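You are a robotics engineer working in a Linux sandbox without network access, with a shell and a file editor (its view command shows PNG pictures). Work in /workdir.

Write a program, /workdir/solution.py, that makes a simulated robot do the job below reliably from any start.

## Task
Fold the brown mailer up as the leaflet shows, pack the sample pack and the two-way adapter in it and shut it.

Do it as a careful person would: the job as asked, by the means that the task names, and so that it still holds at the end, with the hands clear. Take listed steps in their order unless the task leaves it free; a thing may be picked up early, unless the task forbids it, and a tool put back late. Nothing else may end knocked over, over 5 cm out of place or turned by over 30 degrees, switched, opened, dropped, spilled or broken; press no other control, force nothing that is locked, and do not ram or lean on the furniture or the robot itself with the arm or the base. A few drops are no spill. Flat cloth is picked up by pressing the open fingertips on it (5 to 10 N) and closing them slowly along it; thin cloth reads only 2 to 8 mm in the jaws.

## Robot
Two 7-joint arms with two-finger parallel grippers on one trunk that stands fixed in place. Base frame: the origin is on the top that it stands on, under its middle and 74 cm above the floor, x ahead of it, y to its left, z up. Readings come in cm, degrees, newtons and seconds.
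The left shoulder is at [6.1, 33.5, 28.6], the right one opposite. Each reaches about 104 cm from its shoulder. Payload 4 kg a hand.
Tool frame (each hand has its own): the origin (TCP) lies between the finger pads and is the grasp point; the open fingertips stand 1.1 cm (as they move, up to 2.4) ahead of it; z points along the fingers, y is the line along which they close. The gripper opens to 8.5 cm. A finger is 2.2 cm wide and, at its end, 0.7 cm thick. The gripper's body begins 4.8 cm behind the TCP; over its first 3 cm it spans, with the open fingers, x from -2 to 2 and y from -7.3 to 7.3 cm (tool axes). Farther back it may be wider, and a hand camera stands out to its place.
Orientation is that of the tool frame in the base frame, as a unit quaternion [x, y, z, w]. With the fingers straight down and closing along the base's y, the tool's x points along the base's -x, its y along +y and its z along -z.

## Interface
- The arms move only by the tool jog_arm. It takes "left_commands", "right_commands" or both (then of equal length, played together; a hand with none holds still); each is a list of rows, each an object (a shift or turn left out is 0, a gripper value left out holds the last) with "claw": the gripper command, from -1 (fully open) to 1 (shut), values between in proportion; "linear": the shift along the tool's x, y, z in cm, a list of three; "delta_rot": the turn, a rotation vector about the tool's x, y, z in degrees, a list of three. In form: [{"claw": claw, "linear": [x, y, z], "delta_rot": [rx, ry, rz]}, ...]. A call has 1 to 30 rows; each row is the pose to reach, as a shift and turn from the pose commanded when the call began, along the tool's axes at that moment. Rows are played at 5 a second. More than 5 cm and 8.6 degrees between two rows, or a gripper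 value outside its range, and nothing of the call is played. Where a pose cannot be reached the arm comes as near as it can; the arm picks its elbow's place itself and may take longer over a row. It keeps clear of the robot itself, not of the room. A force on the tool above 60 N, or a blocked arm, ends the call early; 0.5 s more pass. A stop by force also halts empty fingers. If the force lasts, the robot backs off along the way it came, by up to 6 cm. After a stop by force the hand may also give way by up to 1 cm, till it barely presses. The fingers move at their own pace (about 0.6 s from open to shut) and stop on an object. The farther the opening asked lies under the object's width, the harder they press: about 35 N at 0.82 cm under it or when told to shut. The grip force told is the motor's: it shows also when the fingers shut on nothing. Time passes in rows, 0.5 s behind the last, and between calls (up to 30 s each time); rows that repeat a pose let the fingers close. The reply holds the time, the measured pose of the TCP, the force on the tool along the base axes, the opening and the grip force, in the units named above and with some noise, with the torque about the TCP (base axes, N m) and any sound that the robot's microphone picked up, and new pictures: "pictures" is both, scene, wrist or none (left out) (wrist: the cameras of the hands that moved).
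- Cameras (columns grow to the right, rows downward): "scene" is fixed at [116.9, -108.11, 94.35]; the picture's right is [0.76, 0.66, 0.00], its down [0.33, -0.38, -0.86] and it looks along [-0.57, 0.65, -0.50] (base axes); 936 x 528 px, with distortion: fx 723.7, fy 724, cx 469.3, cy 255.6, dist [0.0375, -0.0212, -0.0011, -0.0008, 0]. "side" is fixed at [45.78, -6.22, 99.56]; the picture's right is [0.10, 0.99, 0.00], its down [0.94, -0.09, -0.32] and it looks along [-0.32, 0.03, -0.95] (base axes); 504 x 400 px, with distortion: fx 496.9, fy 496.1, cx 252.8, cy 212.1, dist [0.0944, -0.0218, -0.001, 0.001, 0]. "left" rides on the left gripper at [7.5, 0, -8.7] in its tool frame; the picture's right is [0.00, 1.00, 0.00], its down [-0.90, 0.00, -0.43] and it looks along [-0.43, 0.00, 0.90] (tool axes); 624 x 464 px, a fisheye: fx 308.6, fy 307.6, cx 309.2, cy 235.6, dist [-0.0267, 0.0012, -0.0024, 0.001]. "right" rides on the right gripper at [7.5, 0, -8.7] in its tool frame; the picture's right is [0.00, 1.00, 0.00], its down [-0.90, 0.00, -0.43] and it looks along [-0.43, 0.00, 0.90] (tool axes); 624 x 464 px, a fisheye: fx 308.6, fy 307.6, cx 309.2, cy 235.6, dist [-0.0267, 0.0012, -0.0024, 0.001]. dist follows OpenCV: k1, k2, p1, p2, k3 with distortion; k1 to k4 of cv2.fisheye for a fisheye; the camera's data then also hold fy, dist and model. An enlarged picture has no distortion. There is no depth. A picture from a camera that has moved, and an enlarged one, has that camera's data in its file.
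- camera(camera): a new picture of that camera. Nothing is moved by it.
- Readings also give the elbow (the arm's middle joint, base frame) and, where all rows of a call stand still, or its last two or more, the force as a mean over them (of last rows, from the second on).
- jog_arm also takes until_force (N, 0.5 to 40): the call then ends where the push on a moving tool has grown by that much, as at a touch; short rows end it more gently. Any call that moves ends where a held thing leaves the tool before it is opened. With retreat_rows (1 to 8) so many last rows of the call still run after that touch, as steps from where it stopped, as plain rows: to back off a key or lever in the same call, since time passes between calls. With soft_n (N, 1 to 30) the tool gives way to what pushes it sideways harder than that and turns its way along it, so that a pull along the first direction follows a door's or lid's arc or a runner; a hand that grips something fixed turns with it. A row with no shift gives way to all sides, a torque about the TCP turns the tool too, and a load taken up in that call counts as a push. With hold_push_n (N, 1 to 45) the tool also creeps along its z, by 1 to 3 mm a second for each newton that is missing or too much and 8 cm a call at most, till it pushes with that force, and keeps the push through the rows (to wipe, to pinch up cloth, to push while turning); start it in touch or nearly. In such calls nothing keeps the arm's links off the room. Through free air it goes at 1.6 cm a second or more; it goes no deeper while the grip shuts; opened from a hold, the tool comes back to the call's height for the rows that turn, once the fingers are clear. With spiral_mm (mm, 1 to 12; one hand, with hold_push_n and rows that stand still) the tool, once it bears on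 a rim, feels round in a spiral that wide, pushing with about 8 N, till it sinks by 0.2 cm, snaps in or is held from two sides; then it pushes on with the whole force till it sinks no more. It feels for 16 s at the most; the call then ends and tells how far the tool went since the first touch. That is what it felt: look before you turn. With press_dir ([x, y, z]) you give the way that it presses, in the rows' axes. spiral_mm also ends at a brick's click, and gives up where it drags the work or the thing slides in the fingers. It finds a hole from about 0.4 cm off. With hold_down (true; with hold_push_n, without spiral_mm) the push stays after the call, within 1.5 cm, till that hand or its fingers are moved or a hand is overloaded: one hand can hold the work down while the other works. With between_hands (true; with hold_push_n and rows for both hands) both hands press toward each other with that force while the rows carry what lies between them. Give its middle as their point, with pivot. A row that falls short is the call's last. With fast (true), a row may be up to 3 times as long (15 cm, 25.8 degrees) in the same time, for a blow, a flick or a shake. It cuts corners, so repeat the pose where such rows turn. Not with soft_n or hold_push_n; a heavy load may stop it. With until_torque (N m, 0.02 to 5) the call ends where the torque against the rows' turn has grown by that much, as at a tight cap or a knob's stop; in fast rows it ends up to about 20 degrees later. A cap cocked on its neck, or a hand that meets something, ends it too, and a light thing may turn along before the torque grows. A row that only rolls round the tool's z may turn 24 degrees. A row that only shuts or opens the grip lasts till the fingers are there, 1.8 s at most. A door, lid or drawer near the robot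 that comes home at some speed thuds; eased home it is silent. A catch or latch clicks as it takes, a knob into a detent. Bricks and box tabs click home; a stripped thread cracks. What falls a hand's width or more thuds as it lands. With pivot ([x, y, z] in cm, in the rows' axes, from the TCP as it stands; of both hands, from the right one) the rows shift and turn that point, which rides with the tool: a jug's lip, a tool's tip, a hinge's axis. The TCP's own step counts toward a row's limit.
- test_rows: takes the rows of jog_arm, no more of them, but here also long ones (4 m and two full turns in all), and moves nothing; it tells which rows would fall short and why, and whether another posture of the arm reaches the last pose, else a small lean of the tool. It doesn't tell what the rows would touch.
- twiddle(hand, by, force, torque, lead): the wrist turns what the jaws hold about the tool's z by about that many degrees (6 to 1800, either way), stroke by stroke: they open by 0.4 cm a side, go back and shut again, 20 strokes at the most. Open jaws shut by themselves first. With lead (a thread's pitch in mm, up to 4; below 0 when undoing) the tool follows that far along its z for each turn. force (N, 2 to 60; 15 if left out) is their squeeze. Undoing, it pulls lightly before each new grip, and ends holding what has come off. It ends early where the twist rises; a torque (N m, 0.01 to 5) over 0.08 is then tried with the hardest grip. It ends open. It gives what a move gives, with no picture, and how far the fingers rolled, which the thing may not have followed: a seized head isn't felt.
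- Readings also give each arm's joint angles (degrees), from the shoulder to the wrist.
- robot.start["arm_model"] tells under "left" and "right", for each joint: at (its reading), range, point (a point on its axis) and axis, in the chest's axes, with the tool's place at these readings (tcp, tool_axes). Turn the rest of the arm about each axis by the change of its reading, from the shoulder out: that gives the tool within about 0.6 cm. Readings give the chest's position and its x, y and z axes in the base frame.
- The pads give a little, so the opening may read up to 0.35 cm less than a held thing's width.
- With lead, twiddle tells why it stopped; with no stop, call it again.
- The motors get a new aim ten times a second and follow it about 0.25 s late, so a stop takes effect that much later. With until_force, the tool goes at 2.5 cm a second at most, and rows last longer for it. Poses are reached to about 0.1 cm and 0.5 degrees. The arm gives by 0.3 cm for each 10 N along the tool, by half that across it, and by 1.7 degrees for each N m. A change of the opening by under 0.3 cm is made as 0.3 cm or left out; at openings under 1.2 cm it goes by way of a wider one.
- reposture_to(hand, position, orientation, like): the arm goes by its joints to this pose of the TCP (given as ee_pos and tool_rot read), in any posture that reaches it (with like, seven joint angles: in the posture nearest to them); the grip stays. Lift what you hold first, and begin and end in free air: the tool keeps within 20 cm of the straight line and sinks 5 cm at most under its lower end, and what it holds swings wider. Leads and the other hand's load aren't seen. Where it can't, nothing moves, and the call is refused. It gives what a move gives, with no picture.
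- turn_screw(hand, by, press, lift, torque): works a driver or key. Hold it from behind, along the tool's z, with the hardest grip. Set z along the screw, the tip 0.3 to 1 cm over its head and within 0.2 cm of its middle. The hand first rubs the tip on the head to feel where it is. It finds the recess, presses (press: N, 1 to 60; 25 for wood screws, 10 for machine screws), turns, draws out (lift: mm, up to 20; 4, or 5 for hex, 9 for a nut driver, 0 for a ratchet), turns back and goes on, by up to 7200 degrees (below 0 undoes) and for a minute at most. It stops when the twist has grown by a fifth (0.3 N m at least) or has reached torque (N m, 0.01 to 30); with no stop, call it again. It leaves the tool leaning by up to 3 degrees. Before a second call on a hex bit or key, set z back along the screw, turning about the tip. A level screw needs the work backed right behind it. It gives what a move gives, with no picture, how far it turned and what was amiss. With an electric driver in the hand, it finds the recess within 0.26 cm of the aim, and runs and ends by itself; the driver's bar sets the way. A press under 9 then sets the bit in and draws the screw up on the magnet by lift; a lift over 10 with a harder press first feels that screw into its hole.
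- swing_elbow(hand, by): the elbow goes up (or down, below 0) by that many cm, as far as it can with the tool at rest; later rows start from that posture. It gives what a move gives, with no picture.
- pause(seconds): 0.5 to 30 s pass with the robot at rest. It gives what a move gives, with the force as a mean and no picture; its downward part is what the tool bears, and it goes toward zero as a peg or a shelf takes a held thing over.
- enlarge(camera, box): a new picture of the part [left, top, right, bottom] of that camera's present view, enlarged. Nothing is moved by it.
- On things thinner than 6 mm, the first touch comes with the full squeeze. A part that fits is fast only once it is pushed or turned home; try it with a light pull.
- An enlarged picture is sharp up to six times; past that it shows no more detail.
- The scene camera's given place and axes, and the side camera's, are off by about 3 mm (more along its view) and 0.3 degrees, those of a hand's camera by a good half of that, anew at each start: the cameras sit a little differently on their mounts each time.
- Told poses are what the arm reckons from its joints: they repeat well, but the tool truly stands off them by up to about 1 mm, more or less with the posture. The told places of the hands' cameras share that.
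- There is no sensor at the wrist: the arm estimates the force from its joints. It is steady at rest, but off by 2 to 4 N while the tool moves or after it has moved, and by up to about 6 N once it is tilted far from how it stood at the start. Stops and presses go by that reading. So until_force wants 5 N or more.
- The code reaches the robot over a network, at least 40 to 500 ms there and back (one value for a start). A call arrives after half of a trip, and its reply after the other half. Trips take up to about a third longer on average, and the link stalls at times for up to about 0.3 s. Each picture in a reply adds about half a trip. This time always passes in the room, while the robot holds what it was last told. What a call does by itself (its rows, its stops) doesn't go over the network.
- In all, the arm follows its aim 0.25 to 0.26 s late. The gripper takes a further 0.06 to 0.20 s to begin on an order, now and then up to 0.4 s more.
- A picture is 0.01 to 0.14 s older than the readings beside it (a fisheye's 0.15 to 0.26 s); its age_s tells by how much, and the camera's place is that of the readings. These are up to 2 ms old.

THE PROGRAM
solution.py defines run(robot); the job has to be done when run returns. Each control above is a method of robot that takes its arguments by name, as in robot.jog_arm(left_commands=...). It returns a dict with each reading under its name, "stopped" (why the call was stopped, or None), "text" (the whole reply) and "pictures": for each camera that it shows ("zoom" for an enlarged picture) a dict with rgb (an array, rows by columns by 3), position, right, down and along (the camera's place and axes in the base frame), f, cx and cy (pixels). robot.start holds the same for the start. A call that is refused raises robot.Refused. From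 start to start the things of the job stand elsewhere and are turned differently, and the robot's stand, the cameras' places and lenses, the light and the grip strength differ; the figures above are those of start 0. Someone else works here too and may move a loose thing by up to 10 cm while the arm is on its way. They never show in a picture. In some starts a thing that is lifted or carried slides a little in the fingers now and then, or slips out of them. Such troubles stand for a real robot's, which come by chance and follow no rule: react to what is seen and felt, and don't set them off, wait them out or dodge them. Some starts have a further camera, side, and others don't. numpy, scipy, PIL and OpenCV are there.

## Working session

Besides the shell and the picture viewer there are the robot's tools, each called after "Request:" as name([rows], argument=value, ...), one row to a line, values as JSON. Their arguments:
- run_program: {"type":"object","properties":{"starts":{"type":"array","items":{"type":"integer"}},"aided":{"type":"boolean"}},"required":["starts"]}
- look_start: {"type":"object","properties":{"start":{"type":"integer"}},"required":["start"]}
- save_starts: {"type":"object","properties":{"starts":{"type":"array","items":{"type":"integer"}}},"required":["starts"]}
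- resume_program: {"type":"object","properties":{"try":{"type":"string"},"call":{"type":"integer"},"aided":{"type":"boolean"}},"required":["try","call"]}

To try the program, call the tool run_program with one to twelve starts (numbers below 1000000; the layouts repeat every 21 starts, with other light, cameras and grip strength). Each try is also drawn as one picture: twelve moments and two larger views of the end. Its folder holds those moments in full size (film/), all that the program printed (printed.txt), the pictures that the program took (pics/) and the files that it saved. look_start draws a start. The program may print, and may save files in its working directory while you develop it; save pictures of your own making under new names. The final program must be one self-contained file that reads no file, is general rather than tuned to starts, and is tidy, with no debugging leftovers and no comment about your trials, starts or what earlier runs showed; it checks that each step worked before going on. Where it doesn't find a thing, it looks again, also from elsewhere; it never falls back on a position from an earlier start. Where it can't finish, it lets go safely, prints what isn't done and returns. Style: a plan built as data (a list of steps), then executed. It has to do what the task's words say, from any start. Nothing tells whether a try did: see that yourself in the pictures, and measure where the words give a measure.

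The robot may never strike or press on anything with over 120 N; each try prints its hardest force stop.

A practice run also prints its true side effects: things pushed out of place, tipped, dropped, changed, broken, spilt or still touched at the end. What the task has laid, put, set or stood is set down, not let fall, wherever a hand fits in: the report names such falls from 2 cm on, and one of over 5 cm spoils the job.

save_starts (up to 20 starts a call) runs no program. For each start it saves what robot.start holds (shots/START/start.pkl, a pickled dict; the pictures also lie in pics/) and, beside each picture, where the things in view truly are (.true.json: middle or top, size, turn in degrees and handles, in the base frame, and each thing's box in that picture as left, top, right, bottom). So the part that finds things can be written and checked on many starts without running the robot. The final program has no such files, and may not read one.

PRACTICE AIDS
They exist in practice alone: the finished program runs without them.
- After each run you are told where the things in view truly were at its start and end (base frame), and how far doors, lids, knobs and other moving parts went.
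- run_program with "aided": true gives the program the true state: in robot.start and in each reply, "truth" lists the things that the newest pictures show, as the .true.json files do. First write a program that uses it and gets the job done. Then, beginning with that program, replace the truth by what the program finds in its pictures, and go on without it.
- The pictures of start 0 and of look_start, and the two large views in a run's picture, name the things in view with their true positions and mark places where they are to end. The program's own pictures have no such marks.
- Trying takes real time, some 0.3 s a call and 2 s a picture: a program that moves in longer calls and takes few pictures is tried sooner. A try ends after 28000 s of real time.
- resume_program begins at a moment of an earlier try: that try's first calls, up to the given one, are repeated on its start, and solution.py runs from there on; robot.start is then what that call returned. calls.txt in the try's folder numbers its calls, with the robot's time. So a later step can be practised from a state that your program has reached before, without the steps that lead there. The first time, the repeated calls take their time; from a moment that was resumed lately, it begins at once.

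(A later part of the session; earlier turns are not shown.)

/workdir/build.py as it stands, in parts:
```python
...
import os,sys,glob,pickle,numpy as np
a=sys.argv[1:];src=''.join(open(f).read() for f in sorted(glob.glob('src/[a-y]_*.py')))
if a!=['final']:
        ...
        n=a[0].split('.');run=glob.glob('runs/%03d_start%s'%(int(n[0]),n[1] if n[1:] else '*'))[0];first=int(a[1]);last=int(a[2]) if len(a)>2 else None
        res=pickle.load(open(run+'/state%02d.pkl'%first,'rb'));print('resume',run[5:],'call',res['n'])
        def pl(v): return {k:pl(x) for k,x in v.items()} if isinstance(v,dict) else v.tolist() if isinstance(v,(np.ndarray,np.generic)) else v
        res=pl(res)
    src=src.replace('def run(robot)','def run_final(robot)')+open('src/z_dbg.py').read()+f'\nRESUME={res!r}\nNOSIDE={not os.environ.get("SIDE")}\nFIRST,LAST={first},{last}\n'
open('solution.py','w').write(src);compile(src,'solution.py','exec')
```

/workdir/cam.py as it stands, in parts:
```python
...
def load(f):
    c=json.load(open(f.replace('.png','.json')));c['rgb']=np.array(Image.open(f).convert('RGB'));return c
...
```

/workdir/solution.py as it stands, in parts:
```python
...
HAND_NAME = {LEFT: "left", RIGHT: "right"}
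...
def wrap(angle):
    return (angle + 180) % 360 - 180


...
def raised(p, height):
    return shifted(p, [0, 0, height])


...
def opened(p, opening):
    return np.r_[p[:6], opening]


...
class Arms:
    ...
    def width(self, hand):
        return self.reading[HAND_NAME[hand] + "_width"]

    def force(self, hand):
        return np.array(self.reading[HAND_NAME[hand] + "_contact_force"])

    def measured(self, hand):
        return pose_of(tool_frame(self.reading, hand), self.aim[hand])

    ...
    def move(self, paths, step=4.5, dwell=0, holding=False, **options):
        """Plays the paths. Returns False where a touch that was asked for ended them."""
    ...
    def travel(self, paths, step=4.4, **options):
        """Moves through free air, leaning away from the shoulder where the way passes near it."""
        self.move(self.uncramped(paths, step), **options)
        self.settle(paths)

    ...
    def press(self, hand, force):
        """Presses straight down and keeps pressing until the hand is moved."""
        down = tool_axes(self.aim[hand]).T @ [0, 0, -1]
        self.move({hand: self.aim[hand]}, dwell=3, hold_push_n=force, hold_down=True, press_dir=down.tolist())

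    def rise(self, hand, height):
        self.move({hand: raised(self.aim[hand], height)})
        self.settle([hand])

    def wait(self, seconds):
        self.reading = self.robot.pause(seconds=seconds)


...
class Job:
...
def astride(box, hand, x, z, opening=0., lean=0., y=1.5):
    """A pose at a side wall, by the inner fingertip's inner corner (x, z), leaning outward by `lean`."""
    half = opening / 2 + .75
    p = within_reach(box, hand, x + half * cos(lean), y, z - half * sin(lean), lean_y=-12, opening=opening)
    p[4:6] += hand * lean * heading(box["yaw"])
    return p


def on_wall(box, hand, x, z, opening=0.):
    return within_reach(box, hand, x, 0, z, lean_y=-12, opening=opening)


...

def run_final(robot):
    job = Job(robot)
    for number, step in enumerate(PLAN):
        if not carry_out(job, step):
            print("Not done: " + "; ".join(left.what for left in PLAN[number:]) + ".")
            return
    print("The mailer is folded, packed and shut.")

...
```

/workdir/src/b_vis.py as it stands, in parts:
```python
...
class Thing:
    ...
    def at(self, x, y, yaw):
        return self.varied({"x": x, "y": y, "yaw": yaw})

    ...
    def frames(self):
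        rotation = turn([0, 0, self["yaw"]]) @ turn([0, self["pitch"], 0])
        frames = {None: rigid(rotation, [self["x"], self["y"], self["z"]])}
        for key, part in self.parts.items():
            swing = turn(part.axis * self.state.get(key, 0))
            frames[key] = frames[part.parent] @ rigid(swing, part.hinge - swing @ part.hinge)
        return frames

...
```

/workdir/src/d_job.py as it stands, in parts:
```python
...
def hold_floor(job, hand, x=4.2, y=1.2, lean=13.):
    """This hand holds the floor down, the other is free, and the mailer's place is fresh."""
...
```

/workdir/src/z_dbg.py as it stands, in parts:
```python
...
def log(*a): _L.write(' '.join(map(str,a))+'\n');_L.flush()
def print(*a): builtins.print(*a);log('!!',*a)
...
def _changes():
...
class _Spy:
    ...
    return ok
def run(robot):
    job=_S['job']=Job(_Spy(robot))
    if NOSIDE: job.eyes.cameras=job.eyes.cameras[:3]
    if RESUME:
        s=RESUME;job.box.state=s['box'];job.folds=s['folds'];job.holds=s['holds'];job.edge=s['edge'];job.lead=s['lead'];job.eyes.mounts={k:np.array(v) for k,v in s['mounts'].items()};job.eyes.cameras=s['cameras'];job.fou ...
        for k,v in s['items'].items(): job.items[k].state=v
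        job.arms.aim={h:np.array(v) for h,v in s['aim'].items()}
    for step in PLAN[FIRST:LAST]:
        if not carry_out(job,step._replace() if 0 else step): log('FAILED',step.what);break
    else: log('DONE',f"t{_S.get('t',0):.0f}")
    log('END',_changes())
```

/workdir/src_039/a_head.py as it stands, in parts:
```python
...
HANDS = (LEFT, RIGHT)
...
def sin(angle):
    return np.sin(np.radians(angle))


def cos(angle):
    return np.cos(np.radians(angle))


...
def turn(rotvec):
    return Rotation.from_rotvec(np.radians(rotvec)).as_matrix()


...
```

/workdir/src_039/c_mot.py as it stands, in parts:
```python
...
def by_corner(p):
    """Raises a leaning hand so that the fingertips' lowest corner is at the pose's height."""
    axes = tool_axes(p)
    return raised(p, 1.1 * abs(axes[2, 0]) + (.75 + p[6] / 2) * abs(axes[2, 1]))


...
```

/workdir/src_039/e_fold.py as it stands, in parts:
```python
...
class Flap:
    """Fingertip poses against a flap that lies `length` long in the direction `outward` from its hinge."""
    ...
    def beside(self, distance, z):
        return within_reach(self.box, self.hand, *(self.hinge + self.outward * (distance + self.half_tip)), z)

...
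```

```bash
cd /workdir && python3 sm.py 39.10 s 7 12; echo ------; python3 sm.py 40.13 s 7 12
```

```text
== 7 set the front wall upright #141 t179
L 20 #145 hold_floor<true_front s0.95 err -0.04,0.06,0.5
L 21 #149 s0.94 err -0.04,0.06,0.5
A fw 77.5 true 76.9
. #151 t188 true_front RF(10,0,-5)w0.0 fw=82 feL=82
L 22 #157 s0.95 err -0.09,0.11,-0.0
A fw 81.5 true 81.0
. #159 t198 true_front RF(10,0,-3)w0.0 fw=84 feL=80 b@[35.2,-0.1,0.2] 89/0
L 23 #165 s0.95 err -0.10,0.09,0.3
A fw 82.5 true 82.5
. #167 t208 true_front RF(11,-0,-4)w0.0 fw=85
L 24 #173 s0.95 err -0.10,0.11,0.2
A fw 83.8 true 83.8
== 8 fold the back wall up #173 t212
L 25 #177 hold_floor<raise_back s0.95 err -0.13,0.04,0.1
. #180 t222 pinch<swing_back_wall beR=90
. #181 t225 swing_back_wall<raise_back RF(1,3,-7)w0.3 bw=51
. #182 t226 rise<raise_back b@[35.0,-0.2,0.2] 88/1
. #186 t232 pinch<swing_back_wall beL=90
. #187 t233 let_go<change_hands beR=83 b@[35.0,0.0,0.2] 88/1
L 26 #193 press_floor<change_hands s0.96 err -0.06,-0.07,0.2
L 27 #199 press_floor<change_hands s0.95 err -0.01,-0.06,0.1
. #200 t243 swing_back_wall<raise_back bw=90
L 28 #206 s0.93 err -0.06,0.03,-0.0
A bw 90.8 true 89.9
== 9 bring the mailer before the robot #206 t247
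== 10 roll the first side wall in #206 t247
L 29 #210 roll_side s0.93 err -0.06,0.05,-0.0
. #212 t255 raise_side<roll_side OL=6 b@[35.1,0.0,1.2] 88/6
. #214 t258 raise_side<roll_side OL=1 OR=14 TR=8 IR=7 b@[35.1,0.0,0.2] 88/1
. #216 t263 raise_side<roll_side feR=89 beR=89 OR=88 TR=4 IR=4
. #217 t266 roll_over<roll_side OR=90 TR=68 IR=11
. #218 t269 roll_over<roll_side TR=70 IR=9
. #219 t271 roll_over<roll_side TR=86 IR=18
. #220 t273 roll_over<roll_side TR=91 IR=34
. #221 t274 roll_over<roll_side TR=94 IR=52
. #222 t275 roll_over<roll_side TR=96 IR=56
. #223 t276 roll_over<roll_side TR=84 IR=81
. #224 t278 roll_over<roll_side feR=91 TR=71 IR=102
. #225 t280 roll_over<roll_side IR=110
. #226 t281 roll_over<roll_side RF(1,1,6)w0.9 
. #227 t282 roll_over<roll_side RF(0,4,6)w1.0 TR=69 IR=111
. #228 t283 roll_over<roll_side RF(-1,0,6)w0.9 TR=70 IR=110
. #229 t285 roll_over<roll_side TR=74 IR=106
. #233 t290 press<roll_side TR=94 IR=86 heard: click, click
. #235 t294 clear<roll_side fw=88
L 30 #239 s0.93 err -0.17,0.08,0.4
A OR 90.1 true 89.6
== 11 change hands #239 t294
L 31 #243 take_wall s0.93 err -0.18,0.07,0.4
. #247 t304 let_go<take_wall beL=85
== 12 roll the second side wall in #249 t309
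L 32 #253 roll_side s0.96 err -0.05,-0.00,0.4
. #255 t317 raise_side<roll_side b@[35.1,0.0,1.2] 88/6
. #257 t320 raise_side<roll_side OL=13 TL=7 IL=6 b@[35.2,0.0,0.3] 88/1
. #259 t325 raise_side<roll_side feL=89 beL=89 OL=87 TL=5 IL=4
. #260 t328 roll_over<roll_side OL=90 TL=68 IL=10
. #261 t331 roll_over<roll_side OL=88 TL=72
. #262 t333 roll_over<roll_side TL=94
. #263 t335 roll_over<roll_side TL=98 IL=25
. #264 t336 roll_over<roll_side IL=44
. #265 t337 roll_over<roll_side IL=54
. #266 t338 roll_over<roll_side LF(1,1,5)w2.3 OL=90 TL=84 IL=80
. #267 t340 roll_over<roll_side feL=91 beL=91 TL=74 IL=96
. #268 t341 roll_over<roll_side TL=72 IL=108
. #269 t342 roll_over<roll_side TL=71 IL=109
. #270 t344 roll_over<roll_side LF(0,2,8)w1.0 
. #271 t344 roll_over<roll_side LF(-1,1,6)w0.9 
. #272 t346 roll_over<roll_side beL=90 TL=76 IL=103
. #276 t352 press<roll_side TL=94 IL=86 heard: click, click
L 33 #282 s0.93 err -0.04,-0.03,0.7
A OL 90.3 true 89.6
------
== 7 set the front wall upright #121 t172
L 20 #124 hold_floor<true_front s0.94 err -0.03,-0.10,-0.4
L 21 #127 s0.94 err -0.02,-0.10,-0.4
A fw 79.1 true 78.9
. #129 t180 true_front fw=89
. #130 t181 true_front fw=86
L 22 #134 s0.94 err -0.05,-0.12,-0.5
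A fw 86.0 true 86.4
== 8 fold the back wall up #134 t184
L 23 #137 hold_floor<raise_back s0.94 err -0.03,-0.11,-0.4
. #140 t192 pinch<swing_back_wall beR=90
. #141 t195 swing_back_wall<raise_back bw=50
. #142 t196 rise<raise_back b@[35.1,-0.1,0.2] 90/0
. #146 t201 pinch<swing_back_wall beL=90
. #147 t203 let_go<change_hands beR=83
L 24 #152 press_floor<change_hands s0.97 err -0.01,-0.09,-0.2
L 25 #157 press_floor<change_hands s0.96 err -0.04,-0.08,-0.4
. #158 t212 swing_back_wall<raise_back bw=87
. #159 t213 rise<clear b@[35.3,-0.1,0.2] 90/0
L 26 #163 s0.96 err -0.07,-0.12,0.1
A bw 87.1 true 86.9
== 9 bring the mailer before the robot #163 t216
== 10 roll the first side wall in #163 t216
L 27 #166 roll_side s0.95 err -0.06,-0.11,0.1
. #168 t224 raise_side<roll_side OL=6 b@[35.3,0.0,1.2] 90/6
. #170 t226 raise_side<roll_side OL=1 OR=13 TR=7 IR=6 b@[35.3,-0.1,0.3] 90/1
. #172 t231 raise_side<roll_side feR=89 beR=89 OR=87 TR=4 IR=4
. #173 t235 roll_over<roll_side OR=90 TR=68 IR=10
. #174 t238 roll_over<roll_side OR=87 TR=72
. #175 t240 roll_over<roll_side TR=91 IR=13
. #176 t241 roll_over<roll_side IR=34
. #177 t243 roll_over<roll_side TR=95 IR=51
. #178 t244 roll_over<roll_side OR=89 IR=56
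. #179 t245 roll_over<roll_side TR=84 IR=80
. #180 t247 roll_over<roll_side OR=90 TR=73 IR=98
. #181 t248 roll_over<roll_side TR=69 IR=111
. #183 t250 roll_over<roll_side TR=66 IR=113
. #184 t251 roll_over<roll_side TR=69 IR=111
. #185 t253 roll_over<roll_side IR=110
L 28 #194 s0.96 err -0.00,-0.10,-0.2
A OR 90.8 true 89.9
== 11 change hands #194 t262
L 29 #197 take_wall s0.95 err 0.00,-0.10,-0.2
. #200 t270 pinch<take_wall TR=71
. #201 t272 let_go<take_wall bw=83 beL=85
== 12 roll the second side wall in #203 t277
L 30 #206 roll_side s0.93 err -0.04,-0.04,-0.6
. #208 t284 raise_side<roll_side b@[35.5,-0.3,1.2] 90/6
. #210 t286 raise_side<roll_side OL=14 TL=7 IL=7 b@[35.5,-0.1,0.3] 90/1
. #212 t291 raise_side<roll_side feL=89 beL=89 OL=88 TL=5 IL=4
. #213 t295 roll_over<roll_side feL=92 beL=91 OL=90 TL=68 IL=10
. #214 t298 roll_over<roll_side feL=89 beL=89 OL=88 TL=71
. #215 t299 roll_over<roll_side TL=86 IL=18
. #216 t301 roll_over<roll_side IL=39
. #217 t302 roll_over<roll_side IL=58
. #218 t303 roll_over<roll_side LF(1,2,5)w2.8 beL=93 OL=90 TL=84 IL=74
. #219 t305 roll_over<roll_side feL=93 TL=81 IL=85
. #220 t306 roll_over<roll_side LF(0,2,6)w1.6 TL=70 IL=104
. #221 t308 roll_over<roll_side feL=90 beL=90 IL=110
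. #222 t309 roll_over<roll_side LF(0,1,6)w0.9 TL=68 IL=112
. #223 t310 roll_over<roll_side TL=66
. #224 t311 roll_over<roll_side LF(0,2,5)w0.9 TL=69
. #225 t312 roll_over<roll_side IL=105
. #226 t314 roll_over<roll_side IL=96
. #227 t315 roll_side feL=84 beL=85 OL=52 TL=48 IL=64 IR=108
. #228 t317 roll_side TL=49 IL=67
. #229 t318 press<roll_side beL=90 OL=54 TL=44 IL=73
. #230 t319 rise<roll_side beL=85 OL=52 IL=70
. #231 t322 clear<roll_side IL=64
L 31 #234 s0.71 err 0.01,-0.03,0.3 fw+4
A OL 50.8 true 51.5
!! Trouble with 'roll the second side wall in': the side wall has sprung open.
FAILED roll the second side wall in
END 
```

```bash
cd /workdir && python3 sm.py 40.6 s 2 8; ls runs/040_start6 runs/040_start6/film | head -40; head -5 runs/040_start6/calls.txt
```

```text
== 2 slide the mailer out to the work place #41 t65
L 7 #44 carry_blank s0.90 err -0.00,-0.03,-0.2 
L 8 #49 carry_blank s0.83 err 0.03,0.03,-0.3 fw+5
. #52 t80 carry_blank fw=89 b@[29.9,5.9,0.2] 75/0
. #53 t82 let_go<carry_blank fw=87
L 9 #58 carry_blank s0.89 err -0.06,-0.01,0.1 fw-6
== 3 fold the first front ear in #58 t88
L 10 #62 press_floor<hold_floor s0.88 err -0.07,0.01,0.0 
L 11 #67 press_floor<hold_floor s0.84 err 0.01,-0.04,0.1 fw-3
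. #68 t102 fold_front_ear b@[29.8,6.1,0.2] 75/0
. #69 t107 fold_front_ear fw=81 feL=147
. #71 t114 fold_front_ear fw=79 feL=85
L 12 #75 s0.94 err 0.03,-0.08,0.2 
A feL 85.8 true 84.9
== 4 fold the first back ear in #75 t116
L 13 #78 hold_floor<fold_back_ear s0.94 err 0.06,-0.08,0.2 fw+3
. #80 t126 lift_flap<fold_back_ear LF(3,7,13)w0.0 
L 14 #89 s0.81 err 0.07,-0.14,0.3 fw+3
A beL 0.0 true 0.0
!! Trouble with 'fold the first back ear in': the back ear does not stand.
L 15 #96 press_floor<hold_floor s0.94 err 0.01,-0.08,0.2 
L 16 #101 press_floor<hold_floor s0.83 err -0.14,-0.11,0.1 fw+11
. #103 t167 lift_flap<fold_back_ear LF(7,14,4)w0.0 
L 17 #112 s0.72 err -0.11,-0.05,0.3 fw+12
A beL 0.7 true 0.6
!! Trouble with 'fold the first back ear in': the back ear does not stand.
L 18 #119 press_floor<hold_floor s0.95 err -0.05,0.01,0.3 
L 19 #124 press_floor<hold_floor s0.83 err -0.09,-0.03,0.3 fw+10
. #125 t206 lift_flap<fold_back_ear b@[29.9,6.3,0.2] 75/0
. #126 t209 lift_flap<fold_back_ear LF(6,15,6)w0.0 
. #127 t213 lift_flap<fold_back_ear LF(5,13,10)w0.0 beL=46
. #128 t214 lift_flap<fold_back_ear beL=20
. #129 t218 crease_flap<fold_back_ear beL=146
. #131 t225 crease_flap<fold_back_ear beL=84
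L 20 #135 s0.82 err -0.05,-0.14,-0.5 fw+10
A beL 84.8 true 84.5
== 5 fold the second front ear in #135 t229
L 21 #141 press_floor<hold_floor s0.93 err -0.04,-0.09,-0.4 
L 22 #146 press_floor<hold_floor s0.79 err -0.06,-0.02,-0.3 fw+13
. #148 t252 fold_front_ear fw=82 feR=146
. #150 t259 fold_front_ear fw=80 feR=84
L 23 #154 s0.95 err -0.04,-0.04,-0.3 
A feR 85.1 true 84.3
== 6 fold the second back ear in #154 t261
L 24 #157 hold_floor<fold_back_ear s0.95 err -0.04,-0.03,-0.3 
. #159 t269 lift_flap<fold_back_ear RF(-3,-9,10)w0.0 
. #160 t273 lift_flap<fold_back_ear RF(-2,-13,5)w0.0 beR=41
. #161 t275 lift_flap<fold_back_ear beR=17
. #162 t279 crease_flap<fold_back_ear beR=147
. #164 t286 crease_flap<fold_back_ear beR=85
L 25 #168 s0.94 err -0.11,0.04,-0.4 
A beR 85.3 true 84.7
== 7 set the front wall upright #168 t288
L 26 #171 hold_floor<true_front s0.93 err -0.11,0.04,-0.4 
L 27 #174 s0.94 err -0.11,0.04,-0.4 
A fw 79.8 true 79.8
. #176 t298 true_front fw=88
L 28 #181 s0.93 err -0.10,0.02,-0.4 
A fw 87.5 true 87.7
== 8 fold the back wall up #181 t302
L 29 #184 hold_floor<raise_back s0.94 err -0.10,0.03,-0.4 
. #187 t311 pinch<swing_back_wall beR=90
. #188 t314 swing_back_wall<raise_back bw=48
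. #190 t316 rise<raise_back b@[30.1,6.2,0.2] 76/0
. #193 t321 pinch<swing_back_wall beL=90 b@[30.2,6.4,0.2] 76/0
. #194 t323 let_go<change_hands bw=46 beR=85
L 30 #199 press_floor<change_hands s0.98 err -0.14,-0.14,-0.5
L 31 #204 press_floor<change_hands s0.95 err -0.12,-0.12,-0.5 
. #205 t335 swing_back_wall<raise_back bw=81
L 32 #210 s0.95 err -0.09,-0.01,0.5
A bw 82.4 true 81.6
!! Trouble with 'fold the back wall up': the back wall is not upright.
. #211 t343 let_go<back_off bw=34 beL=84 b@[30.0,6.5,1.2] 75/10
. #212 t344 let_go<back_off fw=86 b@[29.8,6.5,2.1] 75/19
. #213 t348 clear<back_off fw=84 b@[29.2,6.7,3.5] 75/33
L 33 #218 press_floor<hold_floor s0.14 err 0.91,-0.20,0.5 fw+5 bw+48
!! Trouble with 'fold the back wall up': the mailer does not look as it should.
L 34 #224 press_floor<hold_floor s0.14 err 0.91,-0.20,0.5 fw+5 bw+48
!! Trouble with 'fold the back wall up': the mailer does not look as it should.
FAILED fold the back wall up
END 
runs/040_start6:
calls.txt
film
film.png
log.txt
look001.pkl
look002.pkl
look003.pkl
look004.pkl
look005.pkl
look006.pkl
look007.pkl
look008.pkl
look009.pkl
look010.pkl
look011.pkl
look012.pkl
look013.pkl
look014.pkl
look015.pkl
look016.pkl
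look017.pkl
look018.pkl
look019.pkl
look020.pkl
look021.pkl
look022.pkl
look023.pkl
look024.pkl
look025.pkl
look026.pkl
look027.pkl
look028.pkl
look029.pkl
look030.pkl
look031.pkl
look032.pkl
look033.pkl
look034.pkl
pics
1 0.2 s camera
2 0.6 s camera
3 0.9 s camera
4 8.4 s jog_arm
5 9.9 s jog_arm
```

```bash
cd /workdir && cat > tr.py <<'E'
import pickle,sys,glob,numpy as np
def show(run,k):
    n=run.split('.');d=glob.glob('runs/%03d_start%s'%(int(n[0]),n[1]))[0]
    L=pickle.load(open(d+'/look%03d.pkl'%k,'rb'));T=L['truth']
    print(run,k,L['tag'],T['brown mailer']['centre'],T['brown mailer']['yaw'],'fw',T['front wall']['now'],'bw',T['back wall']['now'])
    for s in('left','right'):
        O,Tt,I=[T[s+' '+p]['now'] for p in('outer wall','wall top','inner wall')]
        a=np.radians([O,O+Tt,O+Tt+I]);x=9.33+np.cos(a)@[6.3,.67,6.48];z=.15+np.sin(a)@[6.3,.67,6.48]
        print('  ',s,O,Tt,I,'tab %.2f %.2f'%(x,z),T[s+' front ear']['now'],T[s+' back ear']['now'])
    return T
if __name__=='__main__':
    for a in sys.argv[1:]: r,k=a.split(':');T=show(r,int(k))
E
python3 tr.py 39.10:30 39.10:33 40.13:28 40.13:29 40.13:30 40.13:31; python3 sm.py 40.14 s 8 12; python3 - <<'E'
import pickle
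T=pickle.load(open('/workdir/runs/040_start13/look028.pkl','rb'))['truth']
for k in ('left inner wall','left wall top','left outer wall','brown mailer'): print(T[k])
print(list(T))
E
```

```text
39.10 30 angle<_angle [35.2, 0.0, 0.2] 88.0 fw 88.0 bw 91.2
   left 89.6 93.5 85.9 tab 8.59 -0.07 89.5 89.5
   right 0.8 0.0 -0.0 tab 22.78 0.34 80.0 90.1
39.10 33 angle<_angle [35.2, 0.1, 0.2] 88.0 fw 89.0 bw 90.0
   left 90.0 93.5 87.0 tab 8.72 -0.07 89.6 89.5
   right 89.6 93.2 86.2 tab 8.59 -0.06 89.5 89.5
40.13 28 angle<_angle [35.3, -0.1, 0.2] 90.0 fw 85.4 bw 87.4
   left 89.9 69.4 109.2 tab 8.54 0.21 89.5 89.6
   right 0.7 0.0 -0.0 tab 22.78 0.31 83.4 90.5
40.13 29 take_wall [35.3, -0.1, 0.2] 90.0 fw 85.4 bw 87.4
   left 89.9 69.4 109.2 tab 8.54 0.21 89.5 89.6
   right 0.7 0.0 -0.0 tab 22.78 0.31 83.4 90.5
40.13 30 roll_side [35.4, -0.2, 0.2] 90.0 fw 85.4 bw 82.8
   left 89.9 71.0 109.1 tab 8.71 0.19 89.6 89.6
   right 0.5 0.0 -0.0 tab 22.78 0.27 83.4 84.8
40.13 31 angle<_angle [35.5, -0.1, 0.2] 89.0 fw 85.3 bw 83.0
   left 89.9 72.5 107.7 tab 8.71 0.17 89.6 89.5
   right 51.5 44.3 64.3 tab 7.09 7.95 83.6 84.8
== 8 fold the back wall up #135 t238
L 23 #138 hold_floor<raise_back s0.94 err -0.06,0.04,0.4
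. #141 t249 pinch<swing_back_wall beR=90
. #142 t252 swing_back_wall<raise_back bw=51
. #147 t260 pinch<swing_back_wall beL=90
. #148 t262 let_go<change_hands beR=84
L 24 #153 press_floor<change_hands s0.97 err -0.07,-0.00,0.3 
L 25 #158 press_floor<change_hands s0.96 err -0.09,0.01,0.2 
. #159 t275 swing_back_wall<raise_back bw=90
L 26 #164 s0.97 err -0.05,0.04,0.2 
A bw 90.5 true 90.3
== 9 bring the mailer before the robot #164 t280
== 10 roll the first side wall in #164 t280
L 27 #167 roll_side s0.97 err -0.05,0.05,0.2 
. #169 t291 raise_side<roll_side OL=6 b@[35.0,0.1,1.1] 90/6
. #171 t294 raise_side<roll_side OL=1 OR=14 TR=8 IR=7 b@[35.1,0.0,0.2] 90/1
. #173 t300 raise_side<roll_side feR=89 beR=89 OR=88 TR=4 IR=4
. #174 t303 roll_over<roll_side OR=90 TR=68 IR=10
. #175 t306 roll_over<roll_side OR=88 TR=71
. #176 t308 roll_over<roll_side TR=93
. #177 t311 roll_over<roll_side TR=96 IR=28
. #178 t312 roll_over<roll_side IR=45
. #179 t314 roll_over<roll_side IR=52
. #180 t315 roll_over<roll_side OR=90 TR=85 IR=79
. #181 t316 roll_over<roll_side feR=92 beR=93 TR=74 IR=96
. #182 t318 roll_over<roll_side feR=90 beR=90 TR=70 IR=110
. #183 t319 roll_over<roll_side RF(1,0,6)w1.0 
. #184 t321 roll_over<roll_side RF(1,4,6)w1.0 TR=66 IR=114
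. #185 t322 roll_over<roll_side RF(0,2,8)w0.9 TR=68
. #186 t324 roll_over<roll_side IR=109
L 28 #195 s0.96 err -0.11,0.05,-0.5
A OR 91.7 true 89.9
== 11 change hands #195 t335
L 29 #198 take_wall s0.96 err -0.11,0.04,-0.5
. #201 t346 pinch<take_wall TR=70
. #202 t348 let_go<take_wall bw=84 beL=85
== 12 roll the second side wall in #204 t353
L 30 #207 roll_side s0.95 err -0.09,-0.01,-0.5
. #209 t361 raise_side<roll_side b@[35.3,0.0,1.2] 90/6
. #211 t365 raise_side<roll_side OL=14 TL=8 IL=7 b@[35.2,0.1,0.2] 90/1
. #213 t371 raise_side<roll_side feL=89 beL=89 OL=88 TL=4 IL=4
. #214 t375 roll_over<roll_side OL=90 TL=68 IL=11
. #216 t380 roll_over<roll_side TL=80 IL=23
. #217 t382 roll_over<roll_side TL=88 IL=36
. #218 t384 roll_over<roll_side TL=90 IL=54
. #219 t385 roll_over<roll_side IL=60
. #220 t387 roll_over<roll_side feL=93 beL=92 TL=79 IL=88
. #221 t388 roll_over<roll_side LF(-0,4,4)w1.5 TL=69 IL=106
. #222 t390 roll_over<roll_side feL=90 beL=90 IL=111
. #223 t391 roll_over<roll_side LF(-0,3,5)w0.9 TL=67 IL=113
. #224 t392 roll_over<roll_side LF(-1,1,6)w1.0 
. #226 t396 roll_over<roll_side TL=71 IL=104
. #227 t397 roll_over<roll_side IL=94
. #228 t400 roll_side feL=86 beL=85 OL=52 TL=49 IL=65
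. #230 t403 press<roll_side beL=91 OL=55 TL=44 IL=73
. #231 t404 rise<roll_side beL=85 OL=52 IL=70
. #232 t408 clear<roll_side IL=66
L 31 #235 s0.74 err -0.18,-0.02,0.4 fw+3
A OL 52.2 true 52.5
!! Trouble with 'roll the second side wall in': the side wall has sprung open.
FAILED roll the second side wall in
END 
{'name': 'brown mailer left inner wall', 'centre': [35.4, -8.8, 3.6], 'handles': [[35.4, -8.7, 1.3]], 'moves': 'turns', 'axis': [-1.0, 0.0, 0.0], 'pivot': [35.4, -8.8, 6.7], 'now': 109.2, 'shut_open': [90.0, 0.0]}
{'name': 'brown mailer left wall top', 'centre': [35.3, -9.1, 6.6], 'moves': 'turns', 'axis': [-1.0, 0.0, 0.0], 'pivot': [35.3, -9.5, 6.5], 'now': 69.4, 'shut_open': [90.0, 0.0]}
{'name': 'brown mailer left outer wall', 'centre': [35.4, -9.5, 3.3], 'moves': 'turns', 'axis': [-1.0, 0.0, 0.0], 'pivot': [35.4, -9.5, 0.2], 'now': 89.9, 'shut_open': [90.0, 0.0]}
{'name': 'brown mailer', 'centre': [35.3, -0.1, 0.2], 'size': [18.6, 11.8, 0.3], 'yaw': 90.0, 'tilt': 0, 'foot_top_z': [0.0, 0.3]}
['brown mailer', 'sample pack', 'inside', 'two-way adapter', 'right front ear', 'left front ear', 'right inner wall', 'right wall top', 'right outer wall', 'front wall', 'left inner wall', 'left wall top', 'left outer wall', 'right back ear', 'back wall', 'left back ear', 'lid', 'right lid wing', 'left lid wing']
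```

```bash
cd /workdir && sed -n '163,166p;183,192p' runs/040_start13/calls.txt; tail -1 runs/040_start13/calls.txt; python3 tr.py 40.14:28 40.14:30 40.14:31; nproc; cat runs/040_start13/printed.txt | tail -5
```

```text
163 216.5 s camera
164 217.2 s camera
165 217.4 s camera
166 217.5 s camera
183 250.4 s jog_arm
184 251.4 s jog_arm
185 252.8 s jog_arm
186 254.2 s jog_arm
187 255.9 s jog_arm
188 257.1 s jog_arm
189 258.6 s jog_arm
190 259.4 s jog_arm
191 262.4 s jog_arm
192 262.5 s camera
238 329.7 s jog_arm
40.14 28 angle<_angle [35.1, 0.0, 0.2] 91.0 fw 86.0 bw 91.2
   left 89.9 69.5 109.0 tab 8.53 0.21 89.6 89.6
   right 0.7 0.0 -0.0 tab 22.78 0.31 85.4 90.2
40.14 30 roll_side [35.1, 0.0, 0.2] 91.0 fw 86.0 bw 82.8
   left 90.0 69.8 110.3 tab 8.71 0.20 89.6 89.6
   right 0.6 0.0 -0.0 tab 22.78 0.29 85.4 84.6
40.14 31 angle<_angle [35.3, 0.1, 0.2] 90.0 fw 85.8 bw 82.8
   left 90.0 69.9 110.2 tab 8.71 0.20 89.6 89.6
   right 52.5 44.7 66.0 tab 6.88 7.69 85.7 84.7
2
Trouble with 'roll the second side wall in': the side wall has sprung open.
```

```bash
cd /workdir && cat > xb.py <<'E'
"""xb.py FILE RUN.START:STEP:CALL ... : experiment build; FILE defines experiment(job,key)"""
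import os,sys,glob,pickle,numpy as np
a=sys.argv[2:];src=''.join(open(f).read() for f in sorted(glob.glob('src/[a-y]_*.py')))
def pl(v): return {k:pl(x) for k,x in v.items()} if isinstance(v,dict) else v.tolist() if isinstance(v,(np.ndarray,np.generic)) else v
R={}
for s in a:
    r,step,call=s.split(':');n=r.split('.');run=glob.glob('runs/%03d_start%s'%(int(n[0]),n[1]))[0]
    res=pl(pickle.load(open(run+'/state%02d.pkl'%int(step),'rb')))
    call=int(call or res['n']);res['n']=call;res['key']=s
    t=float([l.split()[1] for l in open(run+'/calls.txt') if int(l.split()[0])==call][0]);R[t]=res;print('resume',run[5:],'call',call,'t',t)
src=src.replace('def run(robot)','def run_final(robot)')+open('src/z_dbg.py').read()+f'\nRESUMES={R!r}\nNOSIDE=True\n'+'''
def side(job,hand,tag=''):
    s='right' if hand>0 else 'left';a=job.arms
    O,Tt,I=[_T[s+' '+p]['now'] for p in('outer wall','wall top','inner wall')]
    g=np.radians([O,O+Tt,O+Tt+I])
    log('S',tag,O,Tt,I,'tab %.2f %.2f'%(9.33+np.cos(g)@[6.3,.67,6.48],.15+np.sin(g)@[6.3,.67,6.48]),'z %.2f/%.2f'%(a.measured(hand)[2],a.aim[hand][2]),'F',a.force(hand).round(0),'w',a.width(hand),a.reading[HAND_NAME[hand]+'_grasp_force'],'click' in a.reading['text'])
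def run(robot):
    job=_S['job']=Job(_Spy(robot))
    s=RESUMES[min(RESUMES,key=lambda t:abs(t-robot.start['clock']))]
    job.box.state=s['box'];job.folds=s['folds'];job.holds=s['holds'];job.edge=s['edge'];job.lead=s['lead'];job.eyes.mounts={k:np.array(v) for k,v in s['mounts'].items()};job.eyes.cameras=s['cameras'];job.found=s['found'];_S['n']=s['n']
    for k,v in s['items'].items(): job.items[k].state=v
    job.saved_aim={h:np.array(v) for h,v in s['aim'].items()}
    log('== 0 experiment',s['key'])
    try: experiment(job,s['key'])
    except Failed as e: log('FAILED',e)
    log('END',_changes())
'''+open(sys.argv[1]).read()
open('solution.py','w').write(src);compile(src,'solution.py','exec')
E
cat > x1.py <<'E'
def experiment(job,key):
    arms=job.arms;hand=job.lead if ':10:' in key else -job.lead
    arms.aim[-hand]=job.saved_aim[-hand]
    box=job.box
    def squeezing(x, z, opening, lean):
        half = opening / 2 + .75
        return astride(box, hand, x - half * cos(lean), z + half * sin(lean), opening, lean)
    p=squeezing(9,2.85,0,0);p[3]=arms.aim[hand][3]+wrap(p[3]-arms.aim[hand][3]);arms.aim[hand]=p
    arms.wait(.5);side(job,hand,'start')
    for dz in (.2,.4,.6,.8,1.0,1.3):
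        arms.move({hand:raised(p,-dz)},dwell=1);side(job,hand,dz)
    p=raised(p,-1.3)
    for w in (1.3,2.6):
        arms.move({hand:opened(p,w)},step=.5,dwell=1);side(job,hand,'open')
    arms.travel({hand: [on_wall(box, hand, 9, 8, 2.6), on_wall(box, hand, 8.6, 8)]})
    arms.move({hand: on_wall(box, hand, 8.6, 7)}, dwell=2);side(job,hand,'above')
    arms.press(hand, 22);side(job,hand,'pressed')
    arms.rise(hand,1.5);side(job,hand,'up')
E
python3 xb.py x1.py 40.13:10:184 40.13:12:224 40.14:10:185 40.14:12:224
```

```text
resume 040_start13 call 184 t 251.4
resume 040_start13 call 224 t 310.6
resume 040_start14 call 185 t 321.9
resume 040_start14 call 224 t 392.2
```

Request:
resume_program(try="040_start13", call=224, aided=true)

```text
start 13: the program ran to its end; ended at 326 s after 13 calls; force stops 0; side effects: mailer left side is still touched; mailer left inner is still touched; picture: runs/041_start13/film.png
truly, at the start (base frame, cm): brown mailer middle [23.5, -3.8, 0.2], turned 87.0 degrees; sample pack middle [0.7, -21.6, 1.0], turned -39.0 degrees; brown mailer inside top [23.1, -3.8, 0.3], turned 87.0 degrees; two-way adapter middle [13.0, 21.1, 1.0], turned 81.0 degrees; brown mailer right front ear middle [32.9, 7.3, 0.2], turned to -0.0 degrees (shut 90.0, open 0.0); brown mailer left front ear middle [31.8, -15.9, 0.2], turned to -0.0 degrees (shut 90.0, open 0.0); brown mailer right inner wall middle [24.4, 15.6, 0.2], turned to 0.0 degrees (shut 90.0, open 0.0); brown mailer right wall top middle [24.3, 12.1, 0.2], turned to 0.0 degrees (shut 90.0, open 0.0); brown mailer right outer wall middle [24.1, 8.7, 0.2], turned to -0.0 degrees (shut 90.0, open 0.0); brown mailer front wall middle [32.5, -4.3, 0.2], turned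 to 0.0 degrees (shut 90.0, open 0.0); brown mailer left inner wall middle [22.5, -23.2, 0.2], turned to 0.0 degrees (shut 90.0, open 0.0); brown mailer left wall top middle [22.7, -19.8, 0.2], turned to 0.0 degrees (shut 90.0, open 0.0); brown mailer left outer wall middle [22.8, -16.3, 0.2], turned to -0.0 degrees (shut 90.0, open 0.0); brown mailer right back ear middle [15.1, 8.2, 0.2], turned to 0.0 degrees (shut 90.0, open 0.0); brown mailer back wall middle [14.4, -3.4, 0.2], turned to -0.0 degrees (shut 90.0, open 0.0); brown mailer left back ear middle [14.0, -15.0, 0.2], turned to 0.0 degrees (shut 90.0, open 0.0)
truly, at the end (base frame, cm): brown mailer middle [35.5, -0.1, 0.2], turned 90.0 degrees; sample pack middle [0.7, -21.6, 1.0], turned -39.0 degrees; brown mailer inside top [35.1, -0.1, 0.3], turned 90.0 degrees; two-way adapter middle [13.0, 21.1, 1.0], turned 81.0 degrees; brown mailer left wall top middle [35.4, -9.1, 6.6], turned to 72.6 degrees (shut 90.0, open 0.0); brown mailer left inner wall middle [35.5, -8.8, 3.6], turned to 107.5 degrees (shut 90.0, open 0.0); brown mailer left outer wall middle [35.4, -9.5, 3.3], turned to 89.9 degrees (shut 90.0, open 0.0); brown mailer right wall top middle [35.6, 8.9, 6.5], turned to 80.9 degrees (shut 90.0, open 0.0); brown mailer left front ear middle [38.9, -9.2, 3.3], turned to 89.6 degrees (shut 90.0, open 0.0); brown mailer left back ear middle [31.9, -9.1, 3.4], turned to 89.6 degrees (shut 90.0, open 0.0); brown mailer right inner wall middle [35.6, 8.5, 3.5], turned to 98.3 degrees (shut 90.0, open 0.0); brown mailer right outer wall middle [35.6, 9.2, 3.3], turned to 89.6 degrees (shut 90.0, open 0.0); brown mailer right front ear middle [39.0, 8.8, 3.3], turned to 89.5 degrees (shut 90.0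, open 0.0); brown mailer right back ear middle [32.0, 8.9, 3.4], turned to 89.5 degrees (shut 90.0, open 0.0); brown mailer right lid wing middle [28.5, 10.5, 12.2], turned to 0.1 degrees (shut 90.0, open 0.0); brown mailer left lid wing middle [28.4, -10.6, 12.2], turned to 0.1 degrees (shut 90.0, open 0.0)
truly, parts that move: brown mailer right front ear turns from 90 (shut) to 0 (open) degrees: -0 at the start, -42.2 to 147.4 on the way, 89.5 at the end; brown mailer left front ear turns from 90 (shut) to 0 (open) degrees: -0 at the start, -42.2 to 147.1 on the way, 89.6 at the end; brown mailer right inner wall turns from 90 (shut) to 0 (open) degrees: 0 at the start, 0 to 113.5 on the way, 98.3 at the end; brown mailer right wall top turns from 90 (shut) to 0 (open) degrees: 0 at the start, 0 to 86.1 on the way, 80.9 at the end; brown mailer right outer wall turns from 90 (shut) to 0 (open) degrees: -0 at the start, -0 to 90.6 on the way, 89.6 at the end; brown mailer front wall turns from 90 (shut) to 0 (open) degrees: 0 at the start, 0 to 150.5 on the way, 85.4 at the end; brown mailer left inner wall turns from 90 (shut) to 0 (open) degrees: 0 at the start, 0 to 113.3 on the way, 107.5 at the end; brown mailer left wall top turns from 90 (shut) to 0 (open) degrees: 0 at the start, 0 to 95.8 on the way, 72.6 at the end
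```

```bash
cd /workdir; cat runs/041_start13/log.txt | grep -v '^\.' | cut -c1-170
```

```text
== 0 experiment 40.13:12:224
S start 90.3 68.7 111.3 tab 8.71 0.21 z 3.36/3.08 F [1. 2. 5.] w 0.92 19.9 False
S 0.2 90.3 68.8 111.2 tab 8.71 0.21 z 3.36/2.88 F [-0.  3. 10.] w 0.92 19.9 False
S 0.4 90.3 68.8 111.2 tab 8.71 0.21 z 3.36/2.68 F [-1.  4. 15.] w 0.92 20.0 False
S 0.6 90.4 68.9 111.1 tab 8.70 0.21 z 3.35/2.48 F [-2.  5. 19.] w 0.92 20.1 False
S 0.8 90.3 70.3 109.7 tab 8.70 0.19 z 3.34/2.28 F [-3.  4. 24.] w 0.92 19.9 False
S 1.0 90.4 75.2 105.0 tab 8.70 0.14 z 3.28/2.08 F [-3.  6. 28.] w 0.97 20.4 False
S 1.3 90.3 78.9 101.4 tab 8.71 0.10 z 3.12/1.78 F [-4.  4. 30.] w 0.97 20.5 False
S open 89.6 77.7 101.5 tab 8.58 0.12 z 1.85/1.78 F [-0. -0. -1.] w 1.25 0.0 False
S open 89.6 77.7 101.5 tab 8.58 0.12 z 1.90/1.78 F [-0. -0. -1.] w 2.65 0.1 False
S above 89.6 77.7 101.5 tab 8.58 0.12 z 7.26/7.23 F [0. 1. 2.] w 0.0 17.8 False
S pressed 89.7 80.5 98.8 tab 8.59 0.08 z 6.69/6.69 F [-2.  0. 20.] w 0.0 17.9 True
S up 89.6 80.9 98.3 tab 8.58 0.08 z 7.21/7.21 F [ 0. -0. -1.] w 0.0 17.7 False
END 
```

```bash
cd /workdir && grep click runs/041_start13/log.txt | cut -c1-200; grep -h click runs/03[0-7]*/log.txt | cut -c1-260 | head
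```

```text
. #236 t325 press<experiment TL=80 IL=99 heard: click, click
#3 t215 press liw=91 lwt=88 heard: click, click
#13 t265 press riw=98 rwt=81 heard: click, click
```

```bash
cd /workdir
cat > x2.py <<'E'
def experiment(job,key):
    arms=job.arms;hand=-job.lead
    arms.aim={h:job.saved_aim[h] for h in HANDS}
    hold_floor(job,-hand)
    flap = Flap(job.box, hand, (9, 8.6), (1, 0), 5.4);L=5.4
    def st(tag):
        t=_T['brown mailer'];b=job.box.at(*t['centre'][:2],job.box['yaw']);m=arms.measured(hand)
        q=np.linalg.inv(b.frames()[None])@np.r_[m[:3],1];F=turn([0,0,-b['yaw']])@arms.force(hand)
        cz=m[2]-(by_corner(m)[2]-m[2])
        return f"[{tag} x{q[0]:.2f} z{cz:.2f} F{F[0]:.0f},{F[2]:.0f} e{_T[('right' if hand>0 else 'left')+' back ear']['now']:.1f}]"
    arms.travel({hand: [flap.beside(L + .8, 10), flap.beside(L + .8, 1)]})
    log('lean',arms.aim[hand].round(1),st('free'))
    for z,press in ((-.25,.8),(-.4,.8),(-.1,.8),(-.25,1.2),(-.25,.5),(-.1,1.2)):
        o=[]
        arms.move({hand:flap.beside(L+.8,z)},step=.5,dwell=2);o.append(st('down'))
        arms.move({hand:flap.beside(L-press,z)},step=.5,dwell=2);o.append(st('in'))
        for zz in (0,.15,.3,.5,.8):
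            arms.move({hand:flap.beside(L-press,zz)},dwell=1);o.append(st(zz))
        log('V',z,press,*o)
        arms.move({hand:[flap.beside(L-press,.3),flap.beside(L+.8,.3),flap.beside(L+.8,.6)]},step=.5)
E
python3 xb.py x2.py 40.6:4:0 2>&1 | tail -1; sed -i 's/call=int(call or res/call=int(int(call) or res/' xb.py; python3 xb.py x2.py 40.6:4:0
```

```text
IndexError: list index out of range
resume 040_start6 call 75 t 117.1
```

Request:
resume_program(try="040_start6", call=75, aided=true)

```text
start 6: the program ran to its end; ended at 192 s after 52 calls; force stops 0; side effects: mailer is still touched; picture: runs/042_start6/film.png
truly, at the start (base frame, cm): brown mailer middle [15.5, 6.4, 0.2], turned 88.0 degrees; sample pack middle [1.1, -20.9, 1.0], turned -21.0 degrees; brown mailer inside top [15.1, 6.4, 0.3], turned 88.0 degrees; two-way adapter middle [22.2, 32.4, 1.0], turned -163.0 degrees; brown mailer front wall middle [24.5, 6.0, 0.2], turned to 0.0 degrees (shut 90.0, open 0.0); brown mailer left front ear middle [23.9, -5.6, 0.2], turned to -0.0 degrees (shut 90.0, open 0.0); brown mailer right front ear middle [24.8, 17.6, 0.2], turned to -0.0 degrees (shut 90.0, open 0.0); brown mailer left outer wall middle [15.0, -6.1, 0.2], turned to -0.0 degrees (shut 90.0, open 0.0); brown mailer left wall top middle [14.8, -9.6, 0.2], turned to 0.0 degrees (shut 90.0, open 0.0); brown mailer left inner wall middle [14.7, -13.0, 0.2], turned to 0.0 degrees (shut 90.0, open 0.0); brown mailer right outer wall middle [16.0, 18.8, 0.2], turned to -0.0 degrees (shut 90.0, open 0.0); brown mailer right wall top middle [16.1, 22.3, 0.2], turned to 0.0 degrees (shut 90.0, open 0.0); brown mailer back wall middle [6.4, 6.7, 0.2], turned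 to -0.0 degrees (shut 90.0, open 0.0); brown mailer left back ear middle [6.1, -4.9, 0.2], turned to 0.0 degrees (shut 90.0, open 0.0)
truly, at the end (base frame, cm): brown mailer middle [29.8, 6.2, 0.2], turned 76.0 degrees; sample pack middle [1.1, -20.9, 1.0], turned -21.0 degrees; brown mailer inside top [29.4, 6.2, 0.3], turned 76.0 degrees; two-way adapter middle [22.2, 32.4, 1.0], turned -163.0 degrees; brown mailer right back ear middle [24.0, 19.6, 0.2], turned to 0.0 degrees (shut 90.0, open 0.0); brown mailer left outer wall middle [26.8, -6.0, 0.2], turned to 0.2 degrees (shut 90.0, open 0.0); brown mailer right wall top middle [33.7, 21.7, 0.2], turned to -0.0 degrees (shut 90.0, open 0.0); brown mailer front wall middle [36.1, 4.6, 3.2], turned to 78.8 degrees (shut 90.0, open 0.0); brown mailer right inner wall middle [34.5, 25.0, 0.2], turned to -0.0 degrees (shut 90.0, open 0.0); brown mailer right outer wall middle [32.8, 18.3, 0.2], turned to 0.1 degrees (shut 90.0, open 0.0); brown mailer back wall middle [21.0, 8.3, 0.2], turned to 0.0 degrees (shut 90.0, open 0.0); brown mailer left back ear middle [18.4, -3.0, 0.2], turned to 0.2 degrees (shut 90.0, open 0.0); brown mailer left front ear middle [34.3, -6.7, 2.9], turned to -22.9 degrees (shut 90.0, open 0.0); brown mailer left wall top middle [26.0, -9.4, 0.2], turned to -0.0 degrees (shut 90.0, open 0.0); brown mailer right lid wing middle [14.9, 20.7, 0.2], turned to 0.1 degrees (shut 90.0, open 0.0); brown mailer right front ear middle [35.9, 14.2, 3.6], turned to 84.9 degrees (shut 90.0, open 0.0)
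truly, parts that move: brown mailer front wall turns from 90 (shut) to 0 (open) degrees: 0 at the start, 0 to 152.2 on the way, 78.8 at the end; brown mailer left front ear turns from 90 (shut) to 0 (open) degrees: -0 at the start, -48.7 to -0 on the way, -22.9 at the end; brown mailer right front ear turns from 90 (shut) to 0 (open) degrees: -0 at the start, -48.7 to 147.2 on the way, 84.9 at the end; brown mailer left outer wall turns from 90 (shut) to 0 (open) degrees: -0 at the start, -0 to 0.2 on the way, 0.2 at the end; brown mailer left wall top turns from 90 (shut) to 0 (open) degrees: 0 at the start, 0 to 0 on the way, -0 at the end; brown mailer left inner wall turns from 90 (shut) to 0 (open) degrees: 0 at the start, 0 to 0 on the way, -0 at the end; brown mailer right outer wall turns from 90 (shut) to 0 (open) degrees: -0 at the start, -0 to 0.1 on the way, 0.1 at the end; brown mailer right wall top turns from 90 (shut) to 0 (open) degrees: 0 at the start, 0 to 0 on the way, -0 at the end
```

```bash
cd /workdir; grep -E '^(lean|V|FAIL)' runs/042_start6/log.txt
```

```text
lean [ 25.6  23.6   1.2 -15.    5.6  -1.3   0. ] [free x15.86 z1.04 F1,-2 e0.1]
V -0.25 0.8 [down x15.88 z-0.01 F1,7 e0.1] [in x14.91 z-0.03 F15,6 e-0.0] [0 x14.51 z0.24 F3,5 e-0.1] [0.15 x14.45 z0.25 F2,1 e-0.0] [0.3 x14.32 z0.28 F-0,-2 e0.0] [0.5 x14.32 z0.52 F-0,-2 e0.0] [0.8 x14.32 z0.81 F-0,-2 e0.0]
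V -0.4 0.8 [down x15.93 z-0.02 F0,10 e0.0] [in x14.93 z-0.02 F14,11 e-0.0] [0 x14.43 z0.25 F4,5 e-0.1] [0.15 x14.38 z0.26 F2,3 e-0.0] [0.3 x14.31 z0.29 F-0,-1 e0.0] [0.5 x14.34 z0.51 F-0,-2 e0.0] [0.8 x14.30 z0.83 F-0,-2 e0.0]
V -0.1 0.8 [down x15.93 z-0.02 F-0,1 e0.0] [in x14.90 z-0.01 F16,3 e-0.0] [0 x14.42 z0.24 F4,7 e-0.1] [0.15 x14.37 z0.27 F3,4 e-0.0] [0.3 x14.27 z0.27 F0,1 e-0.0] [0.5 x14.28 z0.50 F-0,-0 e0.0] [0.8 x14.20 z0.80 F-1,-0 e0.0]
V -0.25 1.2 [down x15.87 z-0.03 F1,8 e0.0] [in x14.70 z-0.04 F24,7 e-0.0] [0 x14.76 z0.01 F23,-1 e0.2] [0.15 x14.76 z0.10 F21,-1 e1.4] [0.3 x14.75 z0.29 F20,-1 e3.3] [0.5 x14.71 z0.52 F20,1 e5.7] [0.8 x14.65 z0.79 F20,1 e8.8]
V -0.25 0.5 [down x15.95 z-0.00 F-0,5 e1.1] [in x14.96 z-0.03 F9,8 e1.0] [0 x14.93 z-0.01 F7,-1 e1.1] [0.15 x14.91 z0.09 F7,-1 e2.2] [0.3 x14.89 z0.25 F7,-1 e3.7] [0.5 x14.87 z0.44 F7,-2 e5.8] [0.8 x14.81 z0.81 F6,-2 e9.6]
V -0.1 1.2 [down x15.93 z-0.00 F1,2 e0.9] [in x14.12 z0.25 F7,10 e-0.1] [0 x14.11 z0.25 F7,10 e-0.1] [0.15 x13.97 z0.27 F3,2 e-0.0] [0.3 x13.91 z0.30 F1,-1 e0.0] [0.5 x13.93 z0.52 F1,-1 e0.0] [0.8 x13.93 z0.83 F0,-1 e0.0]
```

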